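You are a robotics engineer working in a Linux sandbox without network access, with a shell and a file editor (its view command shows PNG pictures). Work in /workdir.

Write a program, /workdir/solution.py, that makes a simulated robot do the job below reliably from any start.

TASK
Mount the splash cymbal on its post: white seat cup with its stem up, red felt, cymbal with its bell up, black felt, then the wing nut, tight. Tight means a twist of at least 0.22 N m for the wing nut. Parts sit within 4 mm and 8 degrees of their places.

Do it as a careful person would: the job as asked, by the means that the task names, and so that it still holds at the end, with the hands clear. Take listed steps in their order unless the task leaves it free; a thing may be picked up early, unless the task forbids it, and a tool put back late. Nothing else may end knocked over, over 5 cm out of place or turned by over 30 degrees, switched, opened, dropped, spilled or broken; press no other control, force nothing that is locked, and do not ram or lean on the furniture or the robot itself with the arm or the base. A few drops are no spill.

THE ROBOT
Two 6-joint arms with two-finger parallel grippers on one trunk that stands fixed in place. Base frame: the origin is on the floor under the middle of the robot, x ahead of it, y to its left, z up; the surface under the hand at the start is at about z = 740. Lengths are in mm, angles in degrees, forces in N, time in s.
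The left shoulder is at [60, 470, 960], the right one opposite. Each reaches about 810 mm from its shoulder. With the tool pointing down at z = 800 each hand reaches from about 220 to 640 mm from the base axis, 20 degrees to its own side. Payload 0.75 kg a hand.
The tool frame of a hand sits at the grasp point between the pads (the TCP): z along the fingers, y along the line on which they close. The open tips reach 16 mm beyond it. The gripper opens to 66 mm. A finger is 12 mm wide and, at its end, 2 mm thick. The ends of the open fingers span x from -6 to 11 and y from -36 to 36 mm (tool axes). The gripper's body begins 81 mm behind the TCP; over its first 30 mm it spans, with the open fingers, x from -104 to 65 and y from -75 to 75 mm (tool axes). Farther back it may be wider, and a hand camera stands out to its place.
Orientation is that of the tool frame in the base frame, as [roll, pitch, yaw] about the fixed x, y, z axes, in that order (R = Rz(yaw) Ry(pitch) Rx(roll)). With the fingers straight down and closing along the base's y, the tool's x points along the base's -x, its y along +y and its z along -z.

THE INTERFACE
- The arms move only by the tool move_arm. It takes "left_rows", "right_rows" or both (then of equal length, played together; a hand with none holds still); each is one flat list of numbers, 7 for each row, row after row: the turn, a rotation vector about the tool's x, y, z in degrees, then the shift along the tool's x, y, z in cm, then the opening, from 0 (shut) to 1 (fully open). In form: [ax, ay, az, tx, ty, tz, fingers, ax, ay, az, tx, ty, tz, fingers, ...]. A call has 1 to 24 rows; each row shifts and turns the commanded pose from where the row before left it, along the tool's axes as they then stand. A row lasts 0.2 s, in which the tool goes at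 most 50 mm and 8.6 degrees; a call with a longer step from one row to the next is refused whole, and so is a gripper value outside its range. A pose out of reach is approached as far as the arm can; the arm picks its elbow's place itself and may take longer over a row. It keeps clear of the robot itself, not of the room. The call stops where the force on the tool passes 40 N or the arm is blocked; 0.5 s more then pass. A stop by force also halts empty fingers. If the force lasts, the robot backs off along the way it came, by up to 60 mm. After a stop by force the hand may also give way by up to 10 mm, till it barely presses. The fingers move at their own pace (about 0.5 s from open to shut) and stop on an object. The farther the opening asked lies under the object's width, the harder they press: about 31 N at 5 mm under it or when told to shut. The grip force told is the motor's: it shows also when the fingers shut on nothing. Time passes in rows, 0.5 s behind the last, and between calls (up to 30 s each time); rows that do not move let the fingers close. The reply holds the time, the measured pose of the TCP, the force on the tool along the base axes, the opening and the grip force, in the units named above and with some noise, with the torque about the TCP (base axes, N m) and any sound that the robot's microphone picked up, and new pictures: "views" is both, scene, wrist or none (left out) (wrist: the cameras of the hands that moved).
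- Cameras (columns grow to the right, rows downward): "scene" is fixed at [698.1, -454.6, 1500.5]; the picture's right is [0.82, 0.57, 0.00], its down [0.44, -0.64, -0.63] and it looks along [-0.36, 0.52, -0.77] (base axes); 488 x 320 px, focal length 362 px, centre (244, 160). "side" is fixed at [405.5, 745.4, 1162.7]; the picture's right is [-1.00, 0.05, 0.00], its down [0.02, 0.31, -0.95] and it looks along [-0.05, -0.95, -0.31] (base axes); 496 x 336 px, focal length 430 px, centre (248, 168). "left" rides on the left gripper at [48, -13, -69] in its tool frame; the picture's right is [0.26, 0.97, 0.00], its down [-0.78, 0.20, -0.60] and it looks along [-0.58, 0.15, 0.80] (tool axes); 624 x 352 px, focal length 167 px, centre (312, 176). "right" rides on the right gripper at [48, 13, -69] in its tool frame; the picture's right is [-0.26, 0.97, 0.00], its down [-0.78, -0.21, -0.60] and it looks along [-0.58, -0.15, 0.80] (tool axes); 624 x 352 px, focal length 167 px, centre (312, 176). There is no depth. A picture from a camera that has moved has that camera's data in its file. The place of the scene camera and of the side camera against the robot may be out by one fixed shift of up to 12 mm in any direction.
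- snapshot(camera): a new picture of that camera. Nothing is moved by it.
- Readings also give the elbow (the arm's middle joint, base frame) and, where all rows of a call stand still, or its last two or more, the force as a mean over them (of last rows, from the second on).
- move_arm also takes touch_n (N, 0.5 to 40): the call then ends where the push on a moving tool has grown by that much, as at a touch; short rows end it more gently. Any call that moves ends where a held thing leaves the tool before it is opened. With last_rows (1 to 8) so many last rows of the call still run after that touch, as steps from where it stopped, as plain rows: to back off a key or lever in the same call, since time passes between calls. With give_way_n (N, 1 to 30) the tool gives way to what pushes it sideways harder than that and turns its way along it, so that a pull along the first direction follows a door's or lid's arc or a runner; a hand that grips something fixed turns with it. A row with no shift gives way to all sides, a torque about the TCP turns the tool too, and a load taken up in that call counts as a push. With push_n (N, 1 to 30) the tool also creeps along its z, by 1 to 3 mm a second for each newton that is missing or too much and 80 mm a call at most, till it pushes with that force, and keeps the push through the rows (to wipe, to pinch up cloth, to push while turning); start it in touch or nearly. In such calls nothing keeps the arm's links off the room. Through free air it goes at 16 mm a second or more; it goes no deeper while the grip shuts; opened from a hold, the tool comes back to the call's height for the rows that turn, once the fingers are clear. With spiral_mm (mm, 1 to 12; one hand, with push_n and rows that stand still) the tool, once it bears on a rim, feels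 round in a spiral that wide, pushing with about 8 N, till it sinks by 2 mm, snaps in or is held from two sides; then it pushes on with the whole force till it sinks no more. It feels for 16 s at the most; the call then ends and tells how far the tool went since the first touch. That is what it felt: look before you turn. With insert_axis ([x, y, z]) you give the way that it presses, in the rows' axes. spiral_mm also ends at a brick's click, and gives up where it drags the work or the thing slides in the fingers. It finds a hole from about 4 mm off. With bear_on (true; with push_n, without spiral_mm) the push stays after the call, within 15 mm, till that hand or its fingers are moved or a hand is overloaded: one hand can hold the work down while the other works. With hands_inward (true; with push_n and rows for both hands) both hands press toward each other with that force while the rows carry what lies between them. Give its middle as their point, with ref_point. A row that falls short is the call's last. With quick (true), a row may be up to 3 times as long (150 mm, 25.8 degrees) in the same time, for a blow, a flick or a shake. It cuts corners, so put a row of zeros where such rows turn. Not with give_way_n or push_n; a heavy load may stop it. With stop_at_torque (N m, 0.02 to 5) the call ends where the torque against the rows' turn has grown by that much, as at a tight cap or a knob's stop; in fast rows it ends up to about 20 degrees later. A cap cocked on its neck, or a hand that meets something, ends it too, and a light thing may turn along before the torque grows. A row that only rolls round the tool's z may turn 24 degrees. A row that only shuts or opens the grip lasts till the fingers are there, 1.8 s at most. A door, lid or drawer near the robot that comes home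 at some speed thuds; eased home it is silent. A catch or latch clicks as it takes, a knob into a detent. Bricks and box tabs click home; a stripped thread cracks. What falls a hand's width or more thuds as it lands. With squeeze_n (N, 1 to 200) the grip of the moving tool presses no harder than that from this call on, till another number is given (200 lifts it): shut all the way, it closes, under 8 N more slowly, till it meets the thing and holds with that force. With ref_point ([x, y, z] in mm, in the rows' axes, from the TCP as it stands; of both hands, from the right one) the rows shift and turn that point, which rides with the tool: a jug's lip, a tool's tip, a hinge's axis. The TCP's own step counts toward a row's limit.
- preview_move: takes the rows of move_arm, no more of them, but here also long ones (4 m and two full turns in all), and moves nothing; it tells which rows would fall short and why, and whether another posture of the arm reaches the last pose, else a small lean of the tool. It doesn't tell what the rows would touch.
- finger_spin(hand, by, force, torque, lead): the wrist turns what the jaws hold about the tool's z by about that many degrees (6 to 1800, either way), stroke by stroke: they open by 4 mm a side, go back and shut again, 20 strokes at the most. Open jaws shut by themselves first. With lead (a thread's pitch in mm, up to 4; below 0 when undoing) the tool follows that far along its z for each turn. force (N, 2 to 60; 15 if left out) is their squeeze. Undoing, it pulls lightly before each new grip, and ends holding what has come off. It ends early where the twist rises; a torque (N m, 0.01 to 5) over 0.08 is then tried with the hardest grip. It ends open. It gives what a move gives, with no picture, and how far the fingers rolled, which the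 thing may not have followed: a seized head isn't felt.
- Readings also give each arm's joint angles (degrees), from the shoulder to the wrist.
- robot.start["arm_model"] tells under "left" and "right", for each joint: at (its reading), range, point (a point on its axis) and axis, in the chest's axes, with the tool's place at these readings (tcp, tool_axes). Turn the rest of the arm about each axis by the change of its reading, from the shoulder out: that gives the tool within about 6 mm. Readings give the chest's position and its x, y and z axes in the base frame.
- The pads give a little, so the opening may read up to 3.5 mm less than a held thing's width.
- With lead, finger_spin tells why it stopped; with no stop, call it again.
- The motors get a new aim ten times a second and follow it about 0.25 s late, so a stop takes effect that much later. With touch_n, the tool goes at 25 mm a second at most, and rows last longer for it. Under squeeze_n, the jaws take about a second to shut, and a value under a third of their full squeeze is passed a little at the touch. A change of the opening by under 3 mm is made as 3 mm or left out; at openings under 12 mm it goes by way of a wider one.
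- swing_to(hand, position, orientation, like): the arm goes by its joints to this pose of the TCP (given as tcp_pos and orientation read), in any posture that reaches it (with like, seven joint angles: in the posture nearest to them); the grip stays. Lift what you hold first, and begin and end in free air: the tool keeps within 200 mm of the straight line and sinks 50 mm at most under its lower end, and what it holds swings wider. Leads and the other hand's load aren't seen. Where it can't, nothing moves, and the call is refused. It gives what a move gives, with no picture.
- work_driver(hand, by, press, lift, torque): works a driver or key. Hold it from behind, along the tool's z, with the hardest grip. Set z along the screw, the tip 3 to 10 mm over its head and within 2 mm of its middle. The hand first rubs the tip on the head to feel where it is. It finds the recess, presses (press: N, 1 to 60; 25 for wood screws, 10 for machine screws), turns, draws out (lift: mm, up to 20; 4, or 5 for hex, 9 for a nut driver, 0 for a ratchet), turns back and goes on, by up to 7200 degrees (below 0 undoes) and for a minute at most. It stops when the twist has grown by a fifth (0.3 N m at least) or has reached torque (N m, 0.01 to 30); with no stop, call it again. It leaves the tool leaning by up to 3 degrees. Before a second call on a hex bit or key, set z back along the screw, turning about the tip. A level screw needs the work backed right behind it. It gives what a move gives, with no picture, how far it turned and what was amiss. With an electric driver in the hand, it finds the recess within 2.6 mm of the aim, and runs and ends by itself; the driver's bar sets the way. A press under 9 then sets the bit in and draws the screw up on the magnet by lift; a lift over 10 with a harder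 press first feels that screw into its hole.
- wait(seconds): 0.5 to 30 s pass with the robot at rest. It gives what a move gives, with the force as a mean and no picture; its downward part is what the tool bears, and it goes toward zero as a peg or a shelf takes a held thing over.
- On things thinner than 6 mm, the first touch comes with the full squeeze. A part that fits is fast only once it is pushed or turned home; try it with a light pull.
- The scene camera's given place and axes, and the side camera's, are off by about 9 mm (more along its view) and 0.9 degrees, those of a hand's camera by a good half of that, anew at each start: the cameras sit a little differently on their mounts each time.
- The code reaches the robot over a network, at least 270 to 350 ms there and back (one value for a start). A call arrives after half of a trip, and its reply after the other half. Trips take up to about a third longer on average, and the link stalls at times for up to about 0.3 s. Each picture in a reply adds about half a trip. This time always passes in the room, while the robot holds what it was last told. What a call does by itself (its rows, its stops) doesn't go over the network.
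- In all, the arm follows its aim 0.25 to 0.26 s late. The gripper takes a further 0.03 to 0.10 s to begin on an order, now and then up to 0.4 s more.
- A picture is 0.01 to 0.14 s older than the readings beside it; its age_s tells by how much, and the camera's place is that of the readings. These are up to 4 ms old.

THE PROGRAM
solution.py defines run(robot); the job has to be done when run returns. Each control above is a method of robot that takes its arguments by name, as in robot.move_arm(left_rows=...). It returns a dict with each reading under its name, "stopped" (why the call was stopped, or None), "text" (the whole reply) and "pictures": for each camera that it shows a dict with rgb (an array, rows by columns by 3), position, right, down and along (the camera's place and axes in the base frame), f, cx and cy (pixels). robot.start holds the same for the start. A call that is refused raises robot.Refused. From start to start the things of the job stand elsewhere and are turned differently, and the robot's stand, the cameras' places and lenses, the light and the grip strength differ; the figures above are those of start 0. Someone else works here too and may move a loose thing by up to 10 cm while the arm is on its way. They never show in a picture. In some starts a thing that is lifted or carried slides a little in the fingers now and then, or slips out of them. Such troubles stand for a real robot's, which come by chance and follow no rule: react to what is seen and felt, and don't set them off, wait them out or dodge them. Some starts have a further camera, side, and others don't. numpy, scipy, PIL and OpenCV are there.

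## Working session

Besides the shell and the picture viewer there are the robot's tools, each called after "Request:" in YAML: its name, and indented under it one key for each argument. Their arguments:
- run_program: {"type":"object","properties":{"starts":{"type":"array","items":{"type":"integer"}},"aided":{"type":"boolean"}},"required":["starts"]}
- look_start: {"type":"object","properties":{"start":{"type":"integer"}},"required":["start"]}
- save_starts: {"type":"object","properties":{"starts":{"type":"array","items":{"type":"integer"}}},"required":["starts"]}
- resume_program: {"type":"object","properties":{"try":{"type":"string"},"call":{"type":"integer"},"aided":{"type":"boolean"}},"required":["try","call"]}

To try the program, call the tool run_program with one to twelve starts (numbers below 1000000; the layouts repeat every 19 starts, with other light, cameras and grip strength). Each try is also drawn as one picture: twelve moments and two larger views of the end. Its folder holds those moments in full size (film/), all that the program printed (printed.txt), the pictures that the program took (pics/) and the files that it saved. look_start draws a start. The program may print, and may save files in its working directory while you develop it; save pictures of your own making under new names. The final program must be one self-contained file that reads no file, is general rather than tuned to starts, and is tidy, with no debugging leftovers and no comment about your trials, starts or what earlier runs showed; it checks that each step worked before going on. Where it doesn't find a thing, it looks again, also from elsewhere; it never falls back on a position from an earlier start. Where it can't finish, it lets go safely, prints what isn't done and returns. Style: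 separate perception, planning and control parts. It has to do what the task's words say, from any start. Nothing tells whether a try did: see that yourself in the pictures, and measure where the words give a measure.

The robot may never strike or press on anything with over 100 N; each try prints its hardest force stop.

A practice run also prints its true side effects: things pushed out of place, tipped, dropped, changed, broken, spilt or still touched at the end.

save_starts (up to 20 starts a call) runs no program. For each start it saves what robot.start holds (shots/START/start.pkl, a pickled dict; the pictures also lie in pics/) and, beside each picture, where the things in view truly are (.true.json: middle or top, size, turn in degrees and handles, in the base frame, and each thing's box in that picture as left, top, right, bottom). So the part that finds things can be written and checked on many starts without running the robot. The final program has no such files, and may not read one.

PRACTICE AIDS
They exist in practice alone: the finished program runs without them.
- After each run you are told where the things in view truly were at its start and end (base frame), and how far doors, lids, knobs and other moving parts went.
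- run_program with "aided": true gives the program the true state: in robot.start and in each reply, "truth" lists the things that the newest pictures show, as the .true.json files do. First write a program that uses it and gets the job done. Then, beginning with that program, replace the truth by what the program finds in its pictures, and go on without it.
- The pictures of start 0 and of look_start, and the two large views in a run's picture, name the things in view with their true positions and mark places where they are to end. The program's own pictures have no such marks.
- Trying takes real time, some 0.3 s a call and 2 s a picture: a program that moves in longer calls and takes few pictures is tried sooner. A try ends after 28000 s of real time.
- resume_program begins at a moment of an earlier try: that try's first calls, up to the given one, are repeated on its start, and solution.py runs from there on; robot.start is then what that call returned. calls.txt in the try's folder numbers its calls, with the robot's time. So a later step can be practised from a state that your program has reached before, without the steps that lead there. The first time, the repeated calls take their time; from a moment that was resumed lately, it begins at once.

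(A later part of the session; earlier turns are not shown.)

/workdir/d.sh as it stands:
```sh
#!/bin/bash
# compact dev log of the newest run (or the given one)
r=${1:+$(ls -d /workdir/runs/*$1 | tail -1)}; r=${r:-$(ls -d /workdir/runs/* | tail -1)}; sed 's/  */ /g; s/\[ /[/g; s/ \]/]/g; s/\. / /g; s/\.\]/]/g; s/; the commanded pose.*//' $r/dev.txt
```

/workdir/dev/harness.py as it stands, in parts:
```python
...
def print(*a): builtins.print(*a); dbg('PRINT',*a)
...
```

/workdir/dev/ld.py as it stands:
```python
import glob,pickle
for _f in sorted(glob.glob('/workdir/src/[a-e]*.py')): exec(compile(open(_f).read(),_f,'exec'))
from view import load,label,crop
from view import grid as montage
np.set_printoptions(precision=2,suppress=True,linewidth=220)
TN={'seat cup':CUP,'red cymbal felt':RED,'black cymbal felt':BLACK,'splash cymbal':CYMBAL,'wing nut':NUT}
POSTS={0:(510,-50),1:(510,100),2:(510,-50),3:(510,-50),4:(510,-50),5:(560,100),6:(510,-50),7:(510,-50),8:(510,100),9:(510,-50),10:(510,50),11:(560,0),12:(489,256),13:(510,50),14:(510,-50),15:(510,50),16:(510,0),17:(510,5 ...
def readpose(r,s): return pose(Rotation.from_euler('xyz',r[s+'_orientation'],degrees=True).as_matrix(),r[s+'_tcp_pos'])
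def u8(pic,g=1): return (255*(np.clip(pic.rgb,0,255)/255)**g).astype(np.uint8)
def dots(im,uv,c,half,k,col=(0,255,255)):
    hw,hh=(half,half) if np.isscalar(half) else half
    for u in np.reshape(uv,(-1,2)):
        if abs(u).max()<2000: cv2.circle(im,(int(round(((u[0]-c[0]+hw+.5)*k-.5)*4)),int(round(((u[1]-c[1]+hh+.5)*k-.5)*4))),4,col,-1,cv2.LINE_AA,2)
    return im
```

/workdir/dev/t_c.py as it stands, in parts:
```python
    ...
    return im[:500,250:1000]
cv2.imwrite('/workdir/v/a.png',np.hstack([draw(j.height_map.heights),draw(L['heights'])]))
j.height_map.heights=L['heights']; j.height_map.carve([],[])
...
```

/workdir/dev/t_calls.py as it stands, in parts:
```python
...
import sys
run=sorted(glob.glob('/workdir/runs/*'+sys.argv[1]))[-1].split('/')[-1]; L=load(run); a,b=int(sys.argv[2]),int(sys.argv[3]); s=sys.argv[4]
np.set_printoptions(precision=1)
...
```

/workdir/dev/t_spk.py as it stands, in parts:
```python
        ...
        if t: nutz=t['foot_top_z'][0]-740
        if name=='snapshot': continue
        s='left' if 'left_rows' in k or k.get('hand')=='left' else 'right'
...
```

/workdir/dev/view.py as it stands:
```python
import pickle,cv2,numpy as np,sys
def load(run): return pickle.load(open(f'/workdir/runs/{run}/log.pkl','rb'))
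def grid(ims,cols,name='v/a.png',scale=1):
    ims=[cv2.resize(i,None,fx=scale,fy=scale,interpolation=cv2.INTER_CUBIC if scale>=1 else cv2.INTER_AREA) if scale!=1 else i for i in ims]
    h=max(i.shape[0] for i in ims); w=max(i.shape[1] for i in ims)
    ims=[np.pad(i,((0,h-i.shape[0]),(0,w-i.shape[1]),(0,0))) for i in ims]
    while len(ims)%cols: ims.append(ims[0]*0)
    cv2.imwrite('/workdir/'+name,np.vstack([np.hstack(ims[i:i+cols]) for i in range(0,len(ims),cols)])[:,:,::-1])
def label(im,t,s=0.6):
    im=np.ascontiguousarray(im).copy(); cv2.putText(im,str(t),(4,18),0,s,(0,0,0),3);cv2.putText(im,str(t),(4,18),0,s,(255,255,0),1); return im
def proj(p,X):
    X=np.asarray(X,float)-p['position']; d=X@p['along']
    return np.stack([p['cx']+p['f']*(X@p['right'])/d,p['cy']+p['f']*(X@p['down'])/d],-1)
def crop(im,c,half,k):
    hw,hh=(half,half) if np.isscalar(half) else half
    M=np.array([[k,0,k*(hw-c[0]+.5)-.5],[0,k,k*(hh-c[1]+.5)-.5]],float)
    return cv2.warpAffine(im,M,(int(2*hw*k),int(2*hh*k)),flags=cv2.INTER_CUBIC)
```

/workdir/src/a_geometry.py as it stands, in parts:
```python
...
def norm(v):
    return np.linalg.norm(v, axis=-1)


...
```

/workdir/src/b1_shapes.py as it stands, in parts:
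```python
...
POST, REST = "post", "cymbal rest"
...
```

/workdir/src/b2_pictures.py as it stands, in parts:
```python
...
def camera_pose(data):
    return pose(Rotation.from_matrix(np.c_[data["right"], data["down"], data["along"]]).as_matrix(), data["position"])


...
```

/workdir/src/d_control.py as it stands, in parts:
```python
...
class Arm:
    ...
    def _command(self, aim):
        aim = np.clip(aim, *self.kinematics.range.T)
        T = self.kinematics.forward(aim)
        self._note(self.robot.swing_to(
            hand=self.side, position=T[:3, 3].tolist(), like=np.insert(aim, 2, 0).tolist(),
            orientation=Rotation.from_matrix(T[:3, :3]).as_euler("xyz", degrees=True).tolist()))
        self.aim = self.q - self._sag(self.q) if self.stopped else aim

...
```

```bash
cd /workdir; for s in 205 209; do echo == $s; cat runs/072_start$s/printed.txt | cut -c1-150; awk '{print $1,$2,$4}' runs/072_start$s/calls.txt | sed 's/move_arm/m/; s/snapshot/S/; s/swing_to/w/' | awk '{printf "%s%s", ($3=="S"?" "$1"S ":$3), ""}' | cut -c1-1100; echo; ls runs/072_start$s/pics | grep png | wc -l; done; sed -n '/^def plan_part/,/^# =====/p' src/c_planning.py | head -62
```

```text
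== 205
wing nut: it is not seen on the rod; trying again
Stopped: the wing nut was not found. Not done: wing nut not mounted, wing nut not tight.
wwww 5S www 9S www 13S www 17S www 21S www 25S ww 28S www 32S www 36S www 40S www 44S www 48S wwwwm 54S wwwwm 60S m 62S m 64S mmmm 69S mwmmmmwwm 79S wm 82S m 84S m 86S mmmm 91S mwm 95S mm 98S mmmm 103S wm 106S m 108S m 110S mmmm 115S mwm 119S mm 122S mmmm 127S wwwm 132S wm 135S wm 138S wm 141S m 143S m 145S mmmmmmw 153S  154S m 156S  157S mm 160S  161S m 163S  164S mmmm 169S wwwm 174S m 176S m 178S mmmm 183S mwwwm 189S mm 192S mmmm 197S wwm 201S m 203S m 205S mmmm 210S mwwwwm 217S mmmw 222S mm 225S mmmwww 232S mmwmmmmmmm 243S mmmwm 249S wm 252S wm 255S wwwm 260S wm 263S wwm 267S wm 270S wwm 274S wm 277S wm 280S wwm 284S wm 287S wwm 291S wm 294S wm 297S wm 300S wm 303S wwm 307S wwm 311S wwm 315S wwwwm 321S wwwm 326S wwm 330S wwm 334S wwwwwm 341S wwwwwwm 349S wwwwm 355S wwwwwwm 363S wwm 367S wm 370S wm 373S wwm 377S wwm 381S wwwm 386S wm 389S wm 392S wm 395S wwm 399S wwwm 404S wwm 408S wwm 412S wwwwwwwm 421S wwwm 426S wwm 430S wwwm 435S wwm 439S wwwwwwwm 448S wwwwwwm 456S wwwwwwm 464S mmw

116
== 209
seat cup: it is no longer where it was; trying again
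Stopped: the wing nut was not found. Not done: wing nut not mounted, wing nut not tight.
wwww 5S www 9S www 13S www 17S www 21S www 25S wwww 30S www 34S www 38S www 42S www 46S www 50S wwwwwwm 58S wwwm 63S m 65S m 67S mmmm 72S mwwwwmmmmwm 84S wm 87S m 89S m 91S mmmm 96S mwwwmmmmwm 107S wm 110S m 112S mmmwwm 119S wm 122S wm 125S wwm 129S m 131S m 133S mmmm 138S mwm 142S mmmw 147S mmmm 152S wwwm 157S m 159S m 161S mmmm 166S mwwwm 172S mm 175S mmmm 180S wwwm 185S wm 188S wwwwm 194S wm 197S m 199S m 201S mmmmmmwww 211S  212S m 214S  215S mmm 219S  220S m 222S  223S mmmm 228S wwwwwm 235S m 237S m 239S mmmm 244S mwm 248S mm 251S mmmm 256S wm 259S m 261S m 263S mmmm 268S mwwwm 274S mmmw 279S mm 282S mmmwwm 289S wm 292S wm 295S wm 298S wwwm 303S wwm 307S wwm 311S wm 314S wwm 318S wm 321S wwm 325S wm 328S wm 331S wm 334S wwwwm 340S wm 343S wm 346S wwm 350S wwwm 355S wwm 359S wwm 363S wwwwwwwm 372S wwwwwwm 380S wwm 384S wwm 388S wwm 392S wm 395S wm 398S wm 401S wm 404S wwwwm 410S wwm 414S wwwwwwwm 423S wwwwm 429S wm 432S wm 435S wwwwm 441S wwwwwwm 449S wwwwm 455S wm 458S wwm 462S wwwm 467S wwm 471S wwm 475S wwm 479S wwwm 484S wwwwm 490S wwwwm 496S wwwwm 502S wwwwm 508S wwwm 513S m

126
def plan_part(name, place, seat, now, at_last, at_post, reserved):
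    """The first move of the cheapest way from the part's place onto the post.

    The part may first be put down elsewhere or stood up, in the room as it is now; at_last is the
    room in which it is taken for mounting, and at_post that room without the post's stack. Till then
    it has to keep out of the reserved spaces (shape, pose).
    """
    shape, tops, moves, spare = SHAPES[name], top_grasps(name), [], at_last.furnished(reserved)
    stride = len(SPINS) // 2 if name == NUT else 1
    on_post = grasp_costs(at_post, tops, seat @ SPINS)
    if upright(place):
        starts = place @ SPINS[::stride]
        overhang = penalty(spare.clearance(SIDES[0], place[:3, 3] + 20 * Z) - shape.radius, 2, 10)
        taking = grasp_costs(at_last, tops, starts) + overhang
        moves.append(best_move(tops, taking, starts, on_post, seat @ SPINS, True))
        if moves[0].cost < EXTRA_MOVE + 2:
            return moves[0]
    standing = free_spots(spare.furnished(now.things)) @ SPINS
    onward = (grasp_costs(at_last, tops, standing) + on_post.min(1)[:, None, None]).min(0)
    onward = np.min([np.roll(onward, k, 1) for k in range(0, len(SPINS), stride)], axis=0)
    if upright(place):
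        putting = grasp_costs(now, tops, standing) + onward
        moves.append(best_move(tops, grasp_costs(now, tops, starts), starts, putting, standing))
    else:
        tip, starts = (180, place @ SPINS[::stride]) if upside_down(place) else (TIPPED[name], place[None])
        square, others = side_grasps(name, tip)
        leaning, lying = (standing @ shape.resting(tip - angle) for angle in (RIGHTING, 0))
        righting = grasp_costs(now, square, leaning) + onward
        moves.append(best_move(square, grasp_costs(now, square, starts), starts, righting, leaning))
        if moves[0].cost > 2 * EXTRA_MOVE + 2:
            grasps = easiest(now, square + others, place, 16)
            onward = (grasp_costs(now, square, lying) + righting.min((1, 2), keepdims=True)).min(0) + EXTRA_MOVE
            putting = grasp_costs(now, grasps, lying) + onward
            moves.append(best_move(grasps, grasp_costs(now, grasps, starts), starts, putting, lying))
    if min(move.cost for move in moves) > HOPELESS / 2:
        foot = np.r_[apply(place, shape.middle)[:2], TABLE]
        loose, goals = loose_grasps(shape, place, foot), standing @ shift(-foot) @ place
        for room, extra in ((now, 2 * EXTRA_MOVE), (now.tight(), 5 * EXTRA_MOVE)):
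            grasps = easiest(room, loose, place, 4)
            putting = grasp_costs(now, grasps, goals) + extra
            moves.append(best_move(grasps, grasp_costs(room, grasps, place[None]), place[None], putting, goals))
    return min(moves, key=lambda move: move.cost)


def level_hand(room, side, planned, held, seat):
    """The hand's axes near the planned ones that best level a part (held), as far as the arm can at the seat."""
    axis = planned @ held[:3, 2]
    angles = np.linspace(0, min(angle_between(axis, Z), 12), 5)
    options = [rot(unit(np.cross(axis, Z)) * angle) @ planned for angle in angles]
    costs = room.strain(side, np.array([[hand_at(seat[:3, 3], R, held[:3, 3])] for R in options])).min(0)
    return options[np.argmin(costs - 1.5 * angles)]


# ======================================================================================
```

```bash
cd /workdir && cat > dev/pc.py <<'E'
# crops of a run's own pictures, centred on a point: pc.py RUN "x,y,z" "[calls]" half
import sys,glob,json,cv2,numpy as np
run=glob.glob('/workdir/runs/*'+sys.argv[1])[-1]; P=np.array(eval(sys.argv[2]),float); half=int(sys.argv[4])
snaps=[int(l.split()[0]) for l in open(run+'/calls.txt') if 'snapshot' in l]
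fs=sorted(f for f in glob.glob(run+'/pics/*.png') if not f.split('/')[-1].startswith('000_')); assert len(fs)==len(snaps),(len(fs),len(snaps))
ims=[]
for n in eval(sys.argv[3]):
    f=fs[snaps.index(n)]; d=json.load(open(f[:-4]+'.json')); im=cv2.imread(f); v=P-d['position']
    c=np.array([d['cx'],d['cy']])+d['f']*np.array([v@d['right'],v@d['down']])/(v@d['along'])
    im=cv2.getRectSubPix(im,(2*half,2*half),tuple(c)); im=(255*(im/255)**0.7).astype(np.uint8); im=cv2.resize(im,(330,330),interpolation=cv2.INTER_CUBIC)
    cv2.putText(im,str(n),(5,20),0,0.7,(0,255,255),2); ims.append(im)
while len(ims)%4: ims.append(0*ims[0])
cv2.imwrite('/workdir/v/'+(sys.argv[5] if len(sys.argv)>5 else 'a')+'.png',np.vstack([np.hstack(ims[i:i+4]) for i in range(0,len(ims),4)]))
E
python dev/pc.py 072_start205 "510,50,865" "[217,222,225,232,243,249,252,255]" 65 a; python dev/pc.py 072_start209 "510,-50,865" "[274,279,282,289]" 65 b
```

```text
(no output)
```

View /workdir/v/a.png

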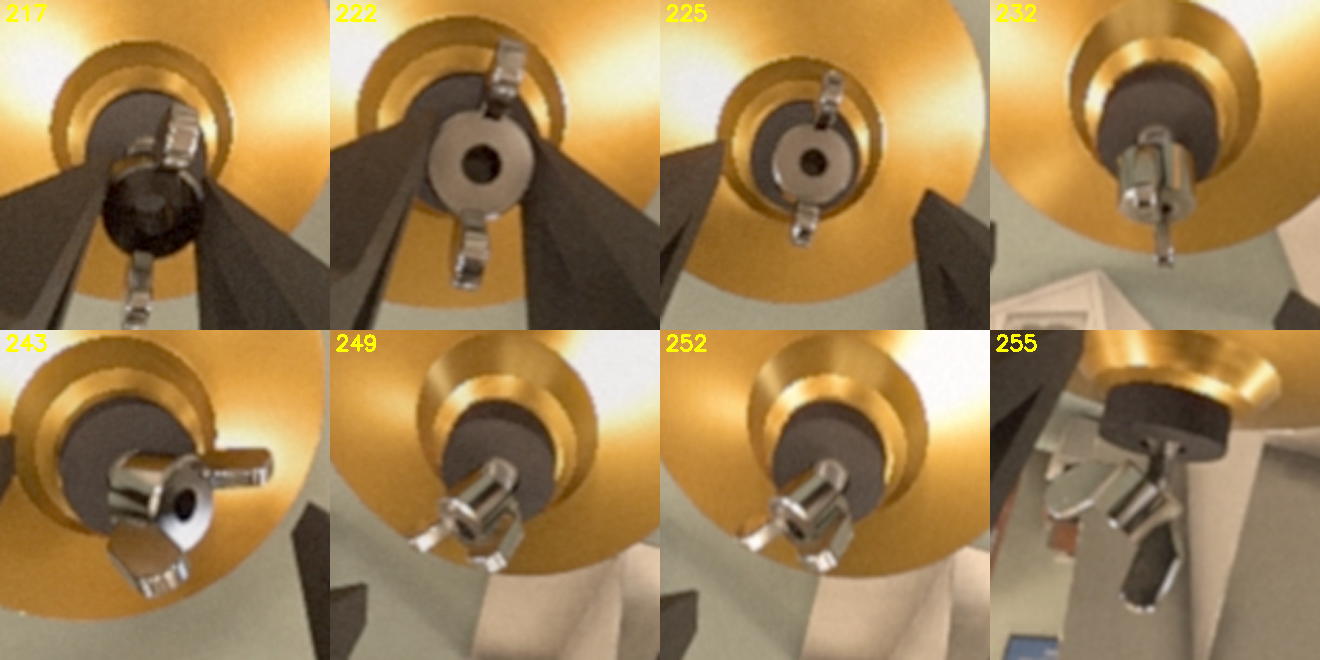

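View /workdir/v/b.png

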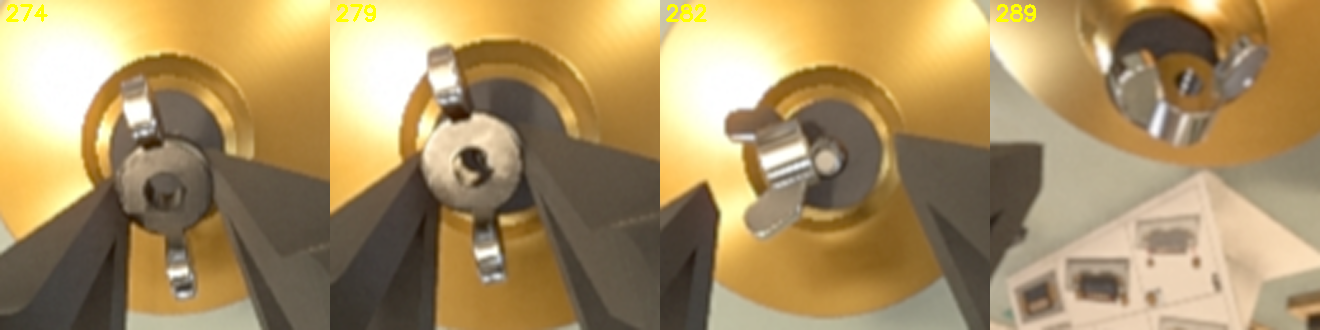

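```bash
cd /workdir && cat > solution.py <<'E'
def run(robot):
    r=robot.start
    print({k:r[k] for k in r if k.endswith(('tcp_pos','opening','force','orientation'))}, (r.get('text') or '')[-260:])
    for s in ('left','right'):
        print([(t['centre'],t['tilt'],t['foot_top_z']) for t in robot.snapshot(camera=s).get('truth',[]) if t['name']=='wing nut'])
E
for r in runs/06[3-8]*; do b=$(basename $r); ./d.sh $b | awk '/STEP wing nut fasten/{p=1} /stroke/{p=0} p' | grep -E "hand wing|first touch|onpost|contact" | tail -6 | grep -A3 -B1 "first touch" | sed -E 's/.*contact.*miss \[[^ ]+ [^ ]+ [^ ]+ ([^]]*)\].*/miss \1/; s/.*first touch: /seek /; s/.*hand wing nut ([0-9.]+) d \[[^]]*\] (\[[^]]*\]) y[^ ]+ (t[0-9]+) true (\[[^]]*\]) y[^ ]+ (t[0-9]+ z[0-9]+).*/hand \2 \3 TRUE \4 \5/; s/.*onpost wing nut ([0-9.]+ \[[^]]*\]).* (t[0-9]+) true.* (t[0-9]+ z[0-9]+)/on \1 \2 TRUE \3/' | tr '\n' '|' | sed "s/^/${b:9} /"; echo; done | grep . | cut -c1-230
```

```text
107 miss 1.1 -0.4 3.5|seek [-0.9, 0.5, -6.3]|hand [467.9 257.3 859.5] t2 TRUE [467 255 864] t0 z111|on 0.33 [-0.8 1.9 8.5] t5 TRUE t0 z111|on 0.48 [-1.6 -0.3 11.7] t1 TRUE t0 z111|
110 miss -0.6 0 3.5|seek [0.0, -1.9, -5.5]|hand [513.3 51.8 864.6] t2 TRUE [510 49 865] t4 z111|on 0.36 [0.3 -0.6 5.3] t1 TRUE t0 z111|on 0.55 [-0.6 0.2 8.3] t2 TRUE t0 z111|
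111 miss -0.5 -0.3 3.3|seek [0.9, -2.9, -6.0]|hand [510.8 -0.3 865] t1 TRUE [510 0 867] t0 z114|on 0.36 [0.8 -0.1 9.3] t1 TRUE t0 z111|on 0.53 [0.6 -0.8 7] t1 TRUE t0 z111|
112 miss 0.9 0.2 -2.9|seek [1.5, -1.2, -3.1]|hand [509.8 47.5 863.9] t1 TRUE [510 50 865] t0 z112|on 0.42 [1.6 0.7 6.4] t3 TRUE t0 z111|on 0.39 [2.2 0.7 6.5] t4 TRUE t0 z111|
113 miss -0.8 -0.3 -1.3|seek [0.9, 0.0, -13.3]|hand [509.7 50.7 860.8] t4 TRUE [510 50 864] t0 z112|on 0.44 [0 -0.4 12.1] t3 TRUE t0 z111|on 0.45 [0.2 0.4 7.7] t1 TRUE t0 z111|
114 miss 0.4 -0.6 -0.1|seek [-1.2, -1.1, -6.5]|hand [511.4 -50.6 862.2] t1 TRUE [510 -50 864] t0 z111|on 0.52 [-0.9 -0.6 9.1] t1 TRUE t0 z111|on 0.43 [-0.3 -0.4 8.5] t1 TRUE t0 z111|
115 miss 1.6 1 4|seek [-1.1, -1.3, -9.3]|hand [514 98.4 864] t1 TRUE [510 100 864] t0 z111|on 0.49 [0.2 0.7 7.2] t2 TRUE t0 z111|on 0.58 [0.5 0.7 7.8] t2 TRUE t0 z111|
116 miss 0.6 -0 0|seek [1.3, 1.1, -7.6]|hand [513.4 -47.8 862.2] t2 TRUE [510 -50 864] t0 z111|on 0.57 [-0.8 -0.4 9] t1 TRUE t0 z111|on 0.49 [-0.9 -0.6 9.5] t0 TRUE t0 z111|
125 miss -0.2 -0.4 -1.2|seek [2.3, 1.9, -4.0]|hand [568.5 2.7 862.7] t2 TRUE [560 -1 864] t0 z112|on 0.55 [0.5 0.1 8] t1 TRUE t0 z111|on 0.52 [0.2 0 8.3] t1 TRUE t0 z111|
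118 miss 0.2 0.2 -0.3|seek [1.2, 1.0, -7.3]|hand [508.2 -52 863.4] t1 TRUE [510 -50 864] t0 z112|on 0.52 [-1.3 -0.8 9.4] t2 TRUE t0 z111|on 0.55 [-1.2 -0.8 9.1] t2 TRUE t0 z111|
119 miss 0.4 0.6 -1.2|seek [1.1, -0.1, -4.2]|hand [558.4 102.5 863.1] t1 TRUE [560 100 864] t0 z111|on 0.54 [0.1 0 7.7] t1 TRUE t0 z111|on 0.44 [0.3 -0.5 6.7] t1 TRUE t0 z111|
120 miss 0.1 1.8 3.4|seek [-0.4, -2.4, -7.6]|hand [512.8 -50.7 863.2] t1 TRUE [510 -50 865] t0 z112|on 0.47 [1.1 0.4 6] t1 TRUE t0 z111|on 0.54 [-0.4 -0.8 9.3] t1 TRUE t0 z111|
121 miss 0.5 0.1 1.3|seek [-0.1, 0.0, -5.4]|hand [518.3 -49.6 861.6] t2 TRUE [510 -50 864] t0 z111|on 0.59 [-0.8 -0.4 8.2] t1 TRUE t0 z111|on 0.51 [-1.1 -0.6 9.1] t1 TRUE t0 z111|
122 miss 0.5 0.1 2.9|seek [1.6, -1.3, -7.6]|hand [518.1 99.2 862.3] t4 TRUE [510 100 865] t0 z113|on 0.53 [-0.5 0.4 8.3] t1 TRUE t0 z111|on 0.62 [-0.8 0.5 8.7] t3 TRUE t0 z111|
123 miss 2.1 0.7 1.3|seek [-1.1, 1.6, -7.5]|hand [509.5 -47.6 861.2] t2 TRUE [510 -50 864] t0 z111|on 0.47 [-0.6 1.9 0.7] t3 TRUE t0 z111|on 0.48 [-0.1 0.6 7.3] t1 TRUE t0 z111|
124 miss -0.2 0.6 -1.2|seek [1.0, -2.0, -6.1]|hand [515 48.4 863.3] t0 TRUE [510 50 864] t0 z111|on 0.58 [0.8 -0.5 6.8] t2 TRUE t0 z111|on 0.55 [-0.4 0 7.5] t1 TRUE t0 z111|
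126 miss 0 0.4 -1.2|seek [-0.1, 0.1, -1.9]|hand [467.6 257.2 863.1] t1 TRUE [467 255 864] t0 z111|on 0.49 [1.1 1.7 6.3] t3 TRUE t0 z111|on 0.54 [-0.6 0.5 7.9] t1 TRUE t0 z111|
129 miss 0.6 0.9 3.2|seek [-0.8, 0.2, -5.9]|hand [514.4 49.9 863.3] t2 TRUE [510 50 864] t0 z112|on 0.45 [0 -1.5 10.4] t3 TRUE t0 z111|on 0.47 [-0.8 0.1 7.9] t1 TRUE t0 z111|
144 miss 1.5 -0.5 3.8|seek [-0.4, 0.5, -6.8]|hand [566.6 0.1 863.6] t2 TRUE [560 0 865] t0 z112|on 0.38 [1.3 -0.7 6.4] t1 TRUE t0 z111|on 0.47 [-0.2 0.6 7.3] t1 TRUE t0 z111|
```

Request:
resume_program:
  try: "072_start205"
  call: 224
  aided: true

```text
start 205: the program ran to its end; ended at 405 s after 2 calls; force stops 0; side effects: none; picture: runs/073_start205/film.png
truly, at the start (base frame, mm): seat cup middle [415.0, 145.0, 756.0], turned -88.0 degrees; red cymbal felt middle [431.0, 11.0, 746.0], turned 23.0 degrees; splash cymbal middle [469.0, 251.0, 794.0], turned -122.0 degrees; black cymbal felt middle [319.0, -160.0, 746.0], turned 13.0 degrees; wing nut middle [438.0, -69.0, 750.0], turned 33.0 degrees; cymbal rest middle [469.0, 251.0, 775.0], turned -122.0 degrees
truly, at the end (base frame, mm): seat cup middle [510.0, 49.0, 826.0], turned -138.0 degrees; red cymbal felt middle [509.0, 50.0, 824.0], turned 22.0 degrees; splash cymbal middle [510.0, 50.0, 822.0], turned -122.0 degrees; black cymbal felt middle [510.0, 50.0, 838.0], turned -46.0 degrees; wing nut middle [510.0, 50.0, 864.0], turned -21.0 degrees; cymbal rest middle [469.0, 251.0, 775.0], turned -123.0 degrees; amplifier leaflet middle [696.0, 270.0, 873.0], turned 90.0 degrees; white spacer middle [430.0, -505.0, 747.0], turned -90.0 degrees; brass base plate middle [450.0, -365.0, 761.0], turned -90.0 degrees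; pickup leaflet middle [724.0, -280.0, 873.0], turned -90.0 degrees; pickup cover middle [555.0, -365.0, 748.0], turned -93.0 degrees; power tube middle [915.0, -27.0, 794.0], turned 90.0 degrees; rectifier tube middle [915.0, -85.0, 788.0], turned 90.0 degrees
{'left_tcp_pos': [510.5, 50.9, 901.1], 'left_orientation': [178.8, -14.9, -19.2], 'left_contact_force': [-0.1, -0.2, -2.7], 'left_opening': 45.4, 'left_grip_force': 0.1, 'right_tcp_pos': [317.2, -450.3, 1090.7], 'right_orientation': [179.8, 0.2, 180.0], 'right_contact_force': [-0.1, -0.4, -0.1], 'right_opening': 58.0, 'right_grip_force': 0.0} 0
right_joint angles: [4.2, -19.0, 0.0, 103.8, 0.2, 95.1, 4.2]
right_elbow: [19.0, -473.0, 1262.9]
left joints allow a turn about the tool's z of: [20.0, -330.0]
chest position: [-0.1, 0.0, 959.9]
chest axes: [[1.0, 0.0, 0.0], [0.0, 1.0, 0.0], [0.0, 0.0, 1.0]]
[([510.0, 50.0, 864.0], 0, [851.0, 877.0])]
[([510.0, 50.0, 864.0], 0, [851.0, 877.0])]
```

Request:
resume_program:
  try: "072_start209"
  call: 277
  aided: true

```text
start 209: the program ran to its end; ended at 491 s after 2 calls; force stops 0; side effects: sp nut is still touched; picture: runs/074_start209/film.png
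truly, at the start (base frame, mm): seat cup middle [368.0, -63.0, 756.0], turned -102.0 degrees; red cymbal felt middle [554.0, -227.0, 746.0], turned -51.0 degrees; splash cymbal middle [466.0, 162.0, 794.0], turned -100.0 degrees; black cymbal felt middle [462.0, -162.0, 746.0], turned 18.0 degrees; wing nut middle [621.0, -115.0, 750.0], turned -157.0 degrees; cymbal rest middle [466.0, 162.0, 775.0], turned -100.0 degrees; cream pickup coil middle [425.0, -905.0, 747.0], turned -87.0 degrees; black pickup coil middle [483.0, -905.0, 747.0], turned -92.0 degrees; amplifier leaflet middle [696.0, 170.0, 873.0], turned 90.0 degrees
truly, at the end (base frame, mm): seat cup middle [510.0, -50.0, 826.0], turned -70.0 degrees; red cymbal felt middle [509.0, -51.0, 824.0], turned -19.0 degrees; splash cymbal middle [509.0, -50.0, 822.0], turned -100.0 degrees; black cymbal felt middle [509.0, -49.0, 838.0], turned 4.0 degrees; wing nut middle [510.0, -50.0, 864.0], turned -160.0 degrees; cymbal rest middle [466.0, 162.0, 775.0], turned -100.0 degrees; amplifier leaflet middle [696.0, 170.0, 873.0], turned 90.0 degrees; pickup leaflet middle [724.0, -380.0, 873.0], turned -90.0 degrees; power tube middle [915.0, -127.0, 794.0], turned 90.0 degrees; brass base plate middle [450.0, -465.0, 761.0], turned -90.0 degrees; pickup cover middle [555.0, -465.0, 748.0], turned -93.0 degrees; rectifier tube middle [915.0, -185.0, 788.0], turned 90.0 degrees
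{'left_tcp_pos': [318.4, 450.3, 1096.5], 'left_orientation': [-179.5, 1.4, -179.8], 'left_contact_force': [-0.2, -0.8, -0.3], 'left_mean force': [0.4, -0.06, 0.06], 'left_opening': 48.3, 'left_grip_force': 0.1, 'right_tcp_pos': [503.0, -50.8, 865.4], 'right_orientation': [179.9, -20.8, 17.4], 'right_contact_force': [-3.6, -3.4, 2.3], 'right_mean force': [-0.18, 0.47, 5.92], 'right_opening': 20.6, 'right_grip_force': 11.8} st touch: [2.6, -1.9, -11.2]
chest position: [0.1, -0.2, 960.0]
chest axes: [[1.0, 0.0, 0.0001], [0.0, 1.0, 0.0], [-0.0001, 0.0, 1.0]]
stopped in row 4 (right hand): it sank and bears again, or is held from two sides; the commanded pose is now the measured one
[([510.0, -50.0, 864.0], 0, [851.0, 877.0])]
[([510.0, -50.0, 864.0], 0, [851.0, 877.0])]
```

```bash
cd /workdir && cat > solution.py <<'E'
def run(robot):
    r=robot.start; s='left' if r['left_tcp_pos'][2]<1000 else 'right'
    print([r[s+'_'+k] for k in ('tcp_pos','orientation','opening','contact_force')],r['stopped'])
    print([(t['centre'],t['tilt'],t['yaw']) for t in robot.snapshot(camera=s).get('truth',[]) if t['name']=='wing nut'])
E
sed -n '275,282p' runs/072_start209/calls.txt; sed -n '232,243p' runs/072_start205/calls.txt
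```

```text
275 477.8 s move_arm
276 479.7 s move_arm
277 488.2 s move_arm
278 489.3 s swing_to
279 489.6 s snapshot
280 491.1 s move_arm
281 492.7 s move_arm
282 493.0 s snapshot
232 417.6 s snapshot
233 419.6 s move_arm
234 424.4 s move_arm
235 425.5 s swing_to
236 427.8 s move_arm
237 433.5 s move_arm
238 439.2 s move_arm
239 444.9 s move_arm
240 447.5 s move_arm
241 449.2 s move_arm
242 451.0 s move_arm
243 451.4 s snapshot
```

Request:
resume_program:
  try: "072_start209"
  call: 280
  aided: true

```text
start 209: the program ran to its end; ended at 493 s after 1 calls; force stops 0; side effects: none; picture: runs/075_start209/film.png
truly, at the start (base frame, mm): seat cup middle [368.0, -63.0, 756.0], turned -102.0 degrees; red cymbal felt middle [554.0, -227.0, 746.0], turned -51.0 degrees; splash cymbal middle [466.0, 162.0, 794.0], turned -100.0 degrees; black cymbal felt middle [462.0, -162.0, 746.0], turned 18.0 degrees; wing nut middle [621.0, -115.0, 750.0], turned -157.0 degrees; cymbal rest middle [466.0, 162.0, 775.0], turned -100.0 degrees; cream pickup coil middle [425.0, -905.0, 747.0], turned -87.0 degrees; black pickup coil middle [483.0, -905.0, 747.0], turned -92.0 degrees; amplifier leaflet middle [696.0, 170.0, 873.0], turned 90.0 degrees
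truly, at the end (base frame, mm): splash cymbal middle [509.0, -50.0, 822.0], turned -100.0 degrees; black cymbal felt middle [509.0, -49.0, 838.0], turned 4.0 degrees; wing nut middle [510.0, -50.0, 864.0], turned -159.0 degrees; cymbal rest middle [466.0, 162.0, 775.0], turned -100.0 degrees; amplifier leaflet middle [696.0, 170.0, 873.0], turned 90.0 degrees; pickup leaflet middle [724.0, -380.0, 873.0], turned -90.0 degrees; power tube middle [915.0, -127.0, 794.0], turned 90.0 degrees; brass base plate middle [450.0, -465.0, 761.0], turned -90.0 degrees; pickup cover middle [555.0, -465.0, 748.0], turned -93.0 degrees; rectifier tube middle [915.0, -185.0, 788.0], turned 90.0 degrees
[[502.4, -48.7, 867.7], [-179.9, -20.5, 18.1], 44.4, [-3.6, -3.1, -1.4]] None
[([510.0, -50.0, 864.0], 0, -159.0)]
```

Request:
resume_program:
  try: "072_start205"
  call: 237
  aided: true

```text
start 205: the program ran to its end; ended at 431 s after 1 calls; force stops 0; side effects: sp nut is still touched; picture: runs/076_start205/film.png
truly, at the start (base frame, mm): seat cup middle [415.0, 145.0, 756.0], turned -88.0 degrees; red cymbal felt middle [431.0, 11.0, 746.0], turned 23.0 degrees; splash cymbal middle [469.0, 251.0, 794.0], turned -122.0 degrees; black cymbal felt middle [319.0, -160.0, 746.0], turned 13.0 degrees; wing nut middle [438.0, -69.0, 750.0], turned 33.0 degrees; cymbal rest middle [469.0, 251.0, 775.0], turned -122.0 degrees
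truly, at the end (base frame, mm): seat cup middle [510.0, 49.0, 826.0], turned -138.0 degrees; splash cymbal middle [510.0, 50.0, 822.0], turned -122.0 degrees; black cymbal felt middle [510.0, 50.0, 838.0], turned -46.0 degrees; wing nut middle [510.0, 50.0, 864.0], turned -34.0 degrees; cymbal rest middle [469.0, 251.0, 775.0], turned -123.0 degrees; amplifier leaflet middle [696.0, 270.0, 873.0], turned 90.0 degrees; white spacer middle [430.0, -505.0, 747.0], turned -90.0 degrees; brass base plate middle [450.0, -365.0, 761.0], turned -90.0 degrees; pickup leaflet middle [724.0, -280.0, 873.0], turned -90.0 degrees; power tube middle [915.0, -27.0, 794.0], turned 90.0 degrees; pickup cover middle [555.0, -365.0, 748.0], turned -93.0 degrees; rectifier tube middle [915.0, -85.0, 788.0], turned 90.0 degrees
[[509.3, 49.5, 880.4], [168.7, 11.1, 92.5], 26.9, [-3.5, 2.9, -1.3]] None
[([510.0, 50.0, 864.0], 0, -34.0)]
```

```bash
cd /workdir && sed -n '/    def raised/,/^    def /p' src/c_planning.py | head -16; python - <<'E'
import json,glob,numpy as np
from scipy.spatial.transform import Rotation as R
run='/workdir/runs/072_start209'
snaps=[int(l.split()[0]) for l in open(run+'/calls.txt') if 'snapshot' in l]
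fs=sorted(f for f in glob.glob(run+'/pics/*.json') if not f.split('/')[-1].startswith('000_') and 'true' not in f)
for n in (274,279,282):
    d=json.load(open(fs[snaps.index(n)])); print(n,np.round(d['position'],1),R.from_matrix(np.c_[d['right'],d['down'],d['along']]).as_euler('xyz',degrees=True).round(1))
E
sed -n '/^def top_grasps/,/^def side_grasps/p' src/c_planning.py; sed -n 7,10p src/c_planning.py
```

```text
    def raised(self, side, T, height):
        """T lifted by the height and, higher up, drawn toward the shoulder to stay in reach."""
        inward = unit((self.world.kinematics[side].shoulder - T[:3, 3]) * [1, 1, 0])
        return shift(Z * height + inward * 0.25 * max(height - 60, 0)) @ T

    def spare(self, side, way, points):
274 [527.9 -52.8 973.9] [160.2   3.2 -87.2]
279 [524.5 -51.2 951.6] [163.4   5.5 -85.3]
282 [524.1 -51.1 982.7] [163.    5.6 -85.5]
def top_grasps(name):
    """Grasps of a standing part: the nut by its boss, the others by their rim, the cup also by its stem."""
    holds = {CUP: [(1.2, 60, 37, 0), (19, 36, 11, 4)], NUT: [(3, 45, 20, 0)]}.get(name, [(2.5, 58, 33, 0)])
    grasps = []
    for side, tilt, hold in product(SIDES, (-34, -26, -16, 0, 8, 15, 22, 28, 34, 39, 44, 49, 54, 59), holds):
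        lowest, opening, width, cost = hold
        height = lowest + 3 * np.cos(np.radians(tilt)) + 4.85 * abs(np.sin(np.radians(tilt)))
        hand = hand_at(Z * height, hand_axes(0, tilt), GRIP)
        grasps.append(Grasp(side, hand, opening, width, cost + (tilt / 40) ** 2))
    return grasps


def side_grasps(name, tip):
# Points between the pads in the tool frame: at their ends, where they grip small parts, and deeper.
TIP, GRIP, DEEP = np.array([(3.2, 0, 16), (3.2, 0, 13), (3.2, 0, 9)])
HOPELESS = 80.0
```

Request:
resume_program:
  try: "072_start209"
  call: 281
  aided: true

```text
start 209: the program ran to its end; ended at 495 s after 1 calls; force stops 0; side effects: none; picture: runs/077_start209/film.png
truly, at the start (base frame, mm): seat cup middle [368.0, -63.0, 756.0], turned -102.0 degrees; red cymbal felt middle [554.0, -227.0, 746.0], turned -51.0 degrees; splash cymbal middle [466.0, 162.0, 794.0], turned -100.0 degrees; black cymbal felt middle [462.0, -162.0, 746.0], turned 18.0 degrees; wing nut middle [621.0, -115.0, 750.0], turned -157.0 degrees; cymbal rest middle [466.0, 162.0, 775.0], turned -100.0 degrees; cream pickup coil middle [425.0, -905.0, 747.0], turned -87.0 degrees; black pickup coil middle [483.0, -905.0, 747.0], turned -92.0 degrees; amplifier leaflet middle [696.0, 170.0, 873.0], turned 90.0 degrees
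truly, at the end (base frame, mm): splash cymbal middle [509.0, -50.0, 822.0], turned -100.0 degrees; black cymbal felt middle [509.0, -49.0, 838.0], turned 4.0 degrees; wing nut middle [510.0, -50.0, 864.0], turned -159.0 degrees; cymbal rest middle [466.0, 162.0, 775.0], turned -100.0 degrees; amplifier leaflet middle [696.0, 170.0, 873.0], turned 90.0 degrees; pickup leaflet middle [724.0, -380.0, 873.0], turned -90.0 degrees; power tube middle [915.0, -127.0, 794.0], turned 90.0 degrees; brass base plate middle [450.0, -465.0, 761.0], turned -90.0 degrees; pickup cover middle [555.0, -465.0, 748.0], turned -93.0 degrees; rectifier tube middle [915.0, -185.0, 788.0], turned 90.0 degrees
[[501.3, -47.3, 900.6], [-179.6, -20.3, 18.3], 44.4, [-0.8, -1.0, -2.4]] None
[([510.0, -50.0, 864.0], 0, -159.0)]
```

```bash
cd /workdir && ls runs/077_start209/pics | tail -6 | tr '\n' ' '; python - <<'E'
import json,glob,numpy as np,cv2
def cr(f):
    d=json.load(open(f[:-4]+'.json')); im=cv2.imread(f); v=np.array([510,-50,865.])-d['position']
    c=np.array([d['cx'],d['cy']])+d['f']*np.array([v@d['right'],v@d['down']])/(v@d['along']); print(f[-30:],np.round(d['position'],1))
    return cv2.resize((255*(cv2.getRectSubPix(im,(130,130),tuple(c))/255)**0.7).astype(np.uint8),(330,330),interpolation=cv2.INTER_CUBIC)
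run='/workdir/runs/072_start209'
snaps=[int(l.split()[0]) for l in open(run+'/calls.txt') if 'snapshot' in l]
fs=sorted(f for f in glob.glob(run+'/pics/*.png') if not f.split('/')[-1].startswith('000_'))
last=lambda r:sorted(glob.glob(f'/workdir/runs/{r}_start209/pics/*right.png'))[-1]
cv2.imwrite('/workdir/v/a.png',np.hstack([cr(fs[snaps.index(279)]),cr(last('074')),cr(fs[snaps.index(282)]),cr(last('077'))]))
E
```

```text
325_right.json 325_right.png 72_start209/pics/322_right.png [524.5 -51.2 951.6]
74_start209/pics/321_right.png [525.8 -56.  946.9]
72_start209/pics/325_right.png [524.1 -51.1 982.7]
77_start209/pics/325_right.png [524.8 -52.3 983.2]
```

View /workdir/v/a.png

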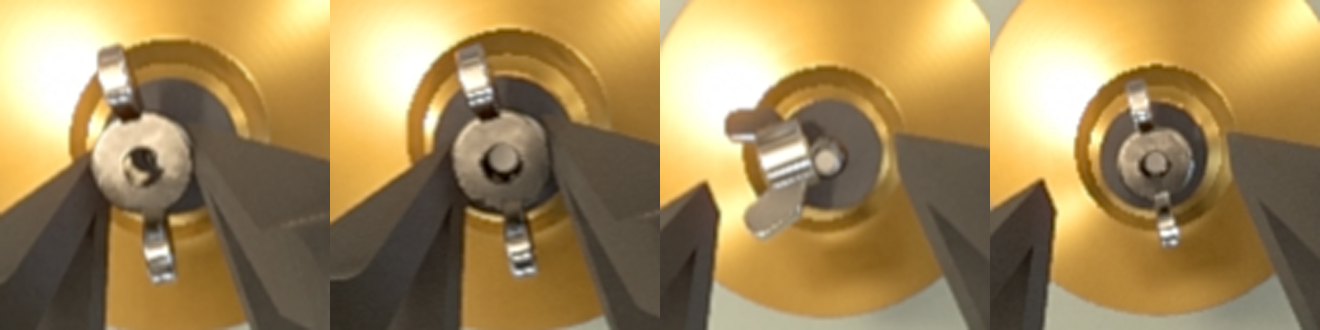

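```bash
cd /workdir; sed -n '/^@dataclass/,/^def top_grasps/p' src/c_planning.py | sed -n 1,34p; sed -n '/^def loose_grasps/,/^def plan_part/p' src/c_planning.py; sed -n '/    def crowding/,/    def cost/p;/    def tight/,/^$/p' src/c_planning.py; cd dev; cat > t_lat.py <<'E'
from ld import *
out=[]
for r in sorted(glob.glob('/workdir/runs/06[0-8]*')):
    try: L=load(r.split('/')[-1])
    except Exception: continue
    for e in L['views']:
        t=e['truth'].get(NUT)
        if e['fits'] and e['fits'][-1][0]==NUT and 15<e['opening']<22 and t and t['n']==e['n'] and 848<t['foot_top_z'][0]<861 and POST in e.get('things',{}):
            T=e['fits'][-1][1]; out.append((t['foot_top_z'][0]-740,round(T[2,3]-740,1),round(float(norm((T-e['things'][POST])[:2,3])),1)))
print(*[tuple(map(float,o)) for o in sorted(out)])
E
python t_lat.py
```

```text
@dataclass
class Grasp:
    """The hand's pose in the part's frame, the opening to approach with, and the part's width there.

    Where the part is left to turn in the fingers, it may be wider by the play.
    """
    side: str
    hand: np.ndarray
    opening: float
    width: float
    cost: float = 0.0
    play: float = 0.0


@dataclass
class Move:
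    """A part goes from start to goal (its poses) in one grasp; cost includes the moves to follow."""
    cost: float
    grasp: Grasp
    start: np.ndarray
    goal: np.ndarray
    mounts: bool


SPINS = np.array([turn(Z * angle) for angle in range(0, 360, 10)])
RIGHTING = 80.0
EXTRA_MOVE = 5.0


def top_grasps(name):
@dataclass
class RimGrip:
    """The cymbal is pinched at its rim by a nearly level hand, one finger over it and one under."""
    side: str
def loose_grasps(shape, place, foot):
    """Grasps from all round at a part's foot on the table; they just fetch it out of a tight spot."""
    opening = max(2 * shape.radius, shape.height + 16) + 8
    hand = lambda heading, tilt: hand_at(foot + Z * (6 + tilt / 20), hand_axes(heading, tilt), GRIP)
    return [Grasp(side, inv(place) @ hand(heading, tilt), opening, 14, 20, 28)
            for side, heading, tilt in product(SIDES, range(0, 360, 6), (0, 15, 30, 42, 50, 54, 57))]


def grasp_costs(room, grasps, places):
    """The cost of each grasp (first axis) at each of the part's poses."""
    return np.array([room.cost(grasp.side, (places @ grasp.hand)[..., None, :, :], grasp.opening) + grasp.cost / 2
                     for grasp in grasps])


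def easiest(room, grasps, place, count):
    return sorted(grasps, key=lambda grasp: grasp_costs(room, [grasp], place[None]).min())[:count]


def free_spots(room, count=8):
    """The roomiest places on the table, well apart, for a part to be put down."""
    places = np.array([(x, y, TABLE + 6) for x in range(310, 500, 15) for y in range(-270, 330, 15)], float)
    roominess = np.minimum(*(room.clearance(side, places) for side in SIDES))
    worth = np.minimum(roominess, 110) - abs(places[:, 1]) / 8 - abs(places[:, 0] - 380) / 8 - 200 * (roominess < 50)
    spots = []
    while len(spots) < count and (not spots or worth.max() > -100):
        spots.append(places[np.argmax(worth)])
        worth[norm(places - spots[-1]) < 65] = -np.inf
    return np.array([[shift([x, y, TABLE])] for x, y, _ in spots])


def best_move(grasps, taking, starts, putting, goals, mounts=False):
    """The cheapest move, given each grasp's costs at each of the starts and at each of the goals."""
    costs = taking.min(1)[:, None] + putting.reshape(len(grasps), -1) + EXTRA_MOVE * (not mounts)
    g, goal = np.unravel_index(np.argmin(costs), costs.shape)
    return Move(costs.min(), grasps[g], starts[np.argmin(taking[g])], goals.reshape(-1, 4, 4)[goal], mounts)


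def plan_part(name, place, seat, now, at_last, at_post, reserved):
    def tight(self):
        return Room(self.world, self.height_map, self.things, self.postures, 16.0)

    def crowding(self, side, poses, opening):
        """The cost of the hand's nearness to things at the poses; only the fingers may reach the table."""
        fingers, body = hand_points(opening)
        points = np.vstack([fingers, body]) @ np.swapaxes(poses[..., :3, :3], -1, -2) + poses[..., None, :3, 3]
        clearance = self.clearance(side, points)
        return (penalty(clearance[..., :len(fingers)].min(-1), 4, 16)
                + penalty(clearance[..., len(fingers):].min(-1), 7, 30)
                + penalty(points[..., :len(fingers), 2].min(-1) - TABLE, -2.5, 0)
                + penalty(points[..., len(fingers):, 2].min(-1) - TABLE, 7, 16))

    def strain(self, side, paths):
        """The cost to the arm of paths (..., poses, 4, 4), for either bend of its wrist."""
        arm, poses = self.world.kinematics[side], self.world.nominal(side, paths)
        q = arm.postures(poses) - self.world.joint_offsets(side)
        cost = (penalty(arm.slack(poses), 9, 36) + penalty(arm.leeway(q), 1.5, 12)
                + penalty(arm.leeway(q, slice(3, 6)), 9, 25) + penalty(abs(q[..., 4]), 10, 30))
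        return cost.max(-1) + 10 * HOPELESS * (abs(np.diff(q, axis=-2)) > 100).any((-1, -2))

    def cost(self, side, paths, opening):
(111.0, 107.0, 1.3) (111.0, 108.3, 0.9) (111.0, 108.4, 0.9) (111.0, 108.7, 0.8) (111.0, 109.1, 2.8) (111.0, 109.7, 1.8) (111.0, 109.7, 2.0) (111.0, 110.3, 0.3) (111.0, 110.3, 1.1) (111.0, 110.6, 0.9) (111.0, 110.6, 1.0) (111.0, 110.8, 0.3) (111.0, 111.4, 0.7) (111.0, 111.5, 0.6) (111.0, 112.1, 1.7) (112.0, 108.4, 1.0) (112.0, 110.2, 3.0) (112.0, 110.7, 0.5) (112.0, 110.7, 1.1) (112.0, 110.8, 0.6) (112.0, 110.9, 0.5) (112.0, 111.1, 1.4) (112.0, 111.2, 0.7) (112.0, 111.4, 0.7) (112.0, 112.0, 0.6) (112.0, 112.1, 0.6) (113.0, 109.8, 3.0) (114.0, 112.5, 0.2)
```

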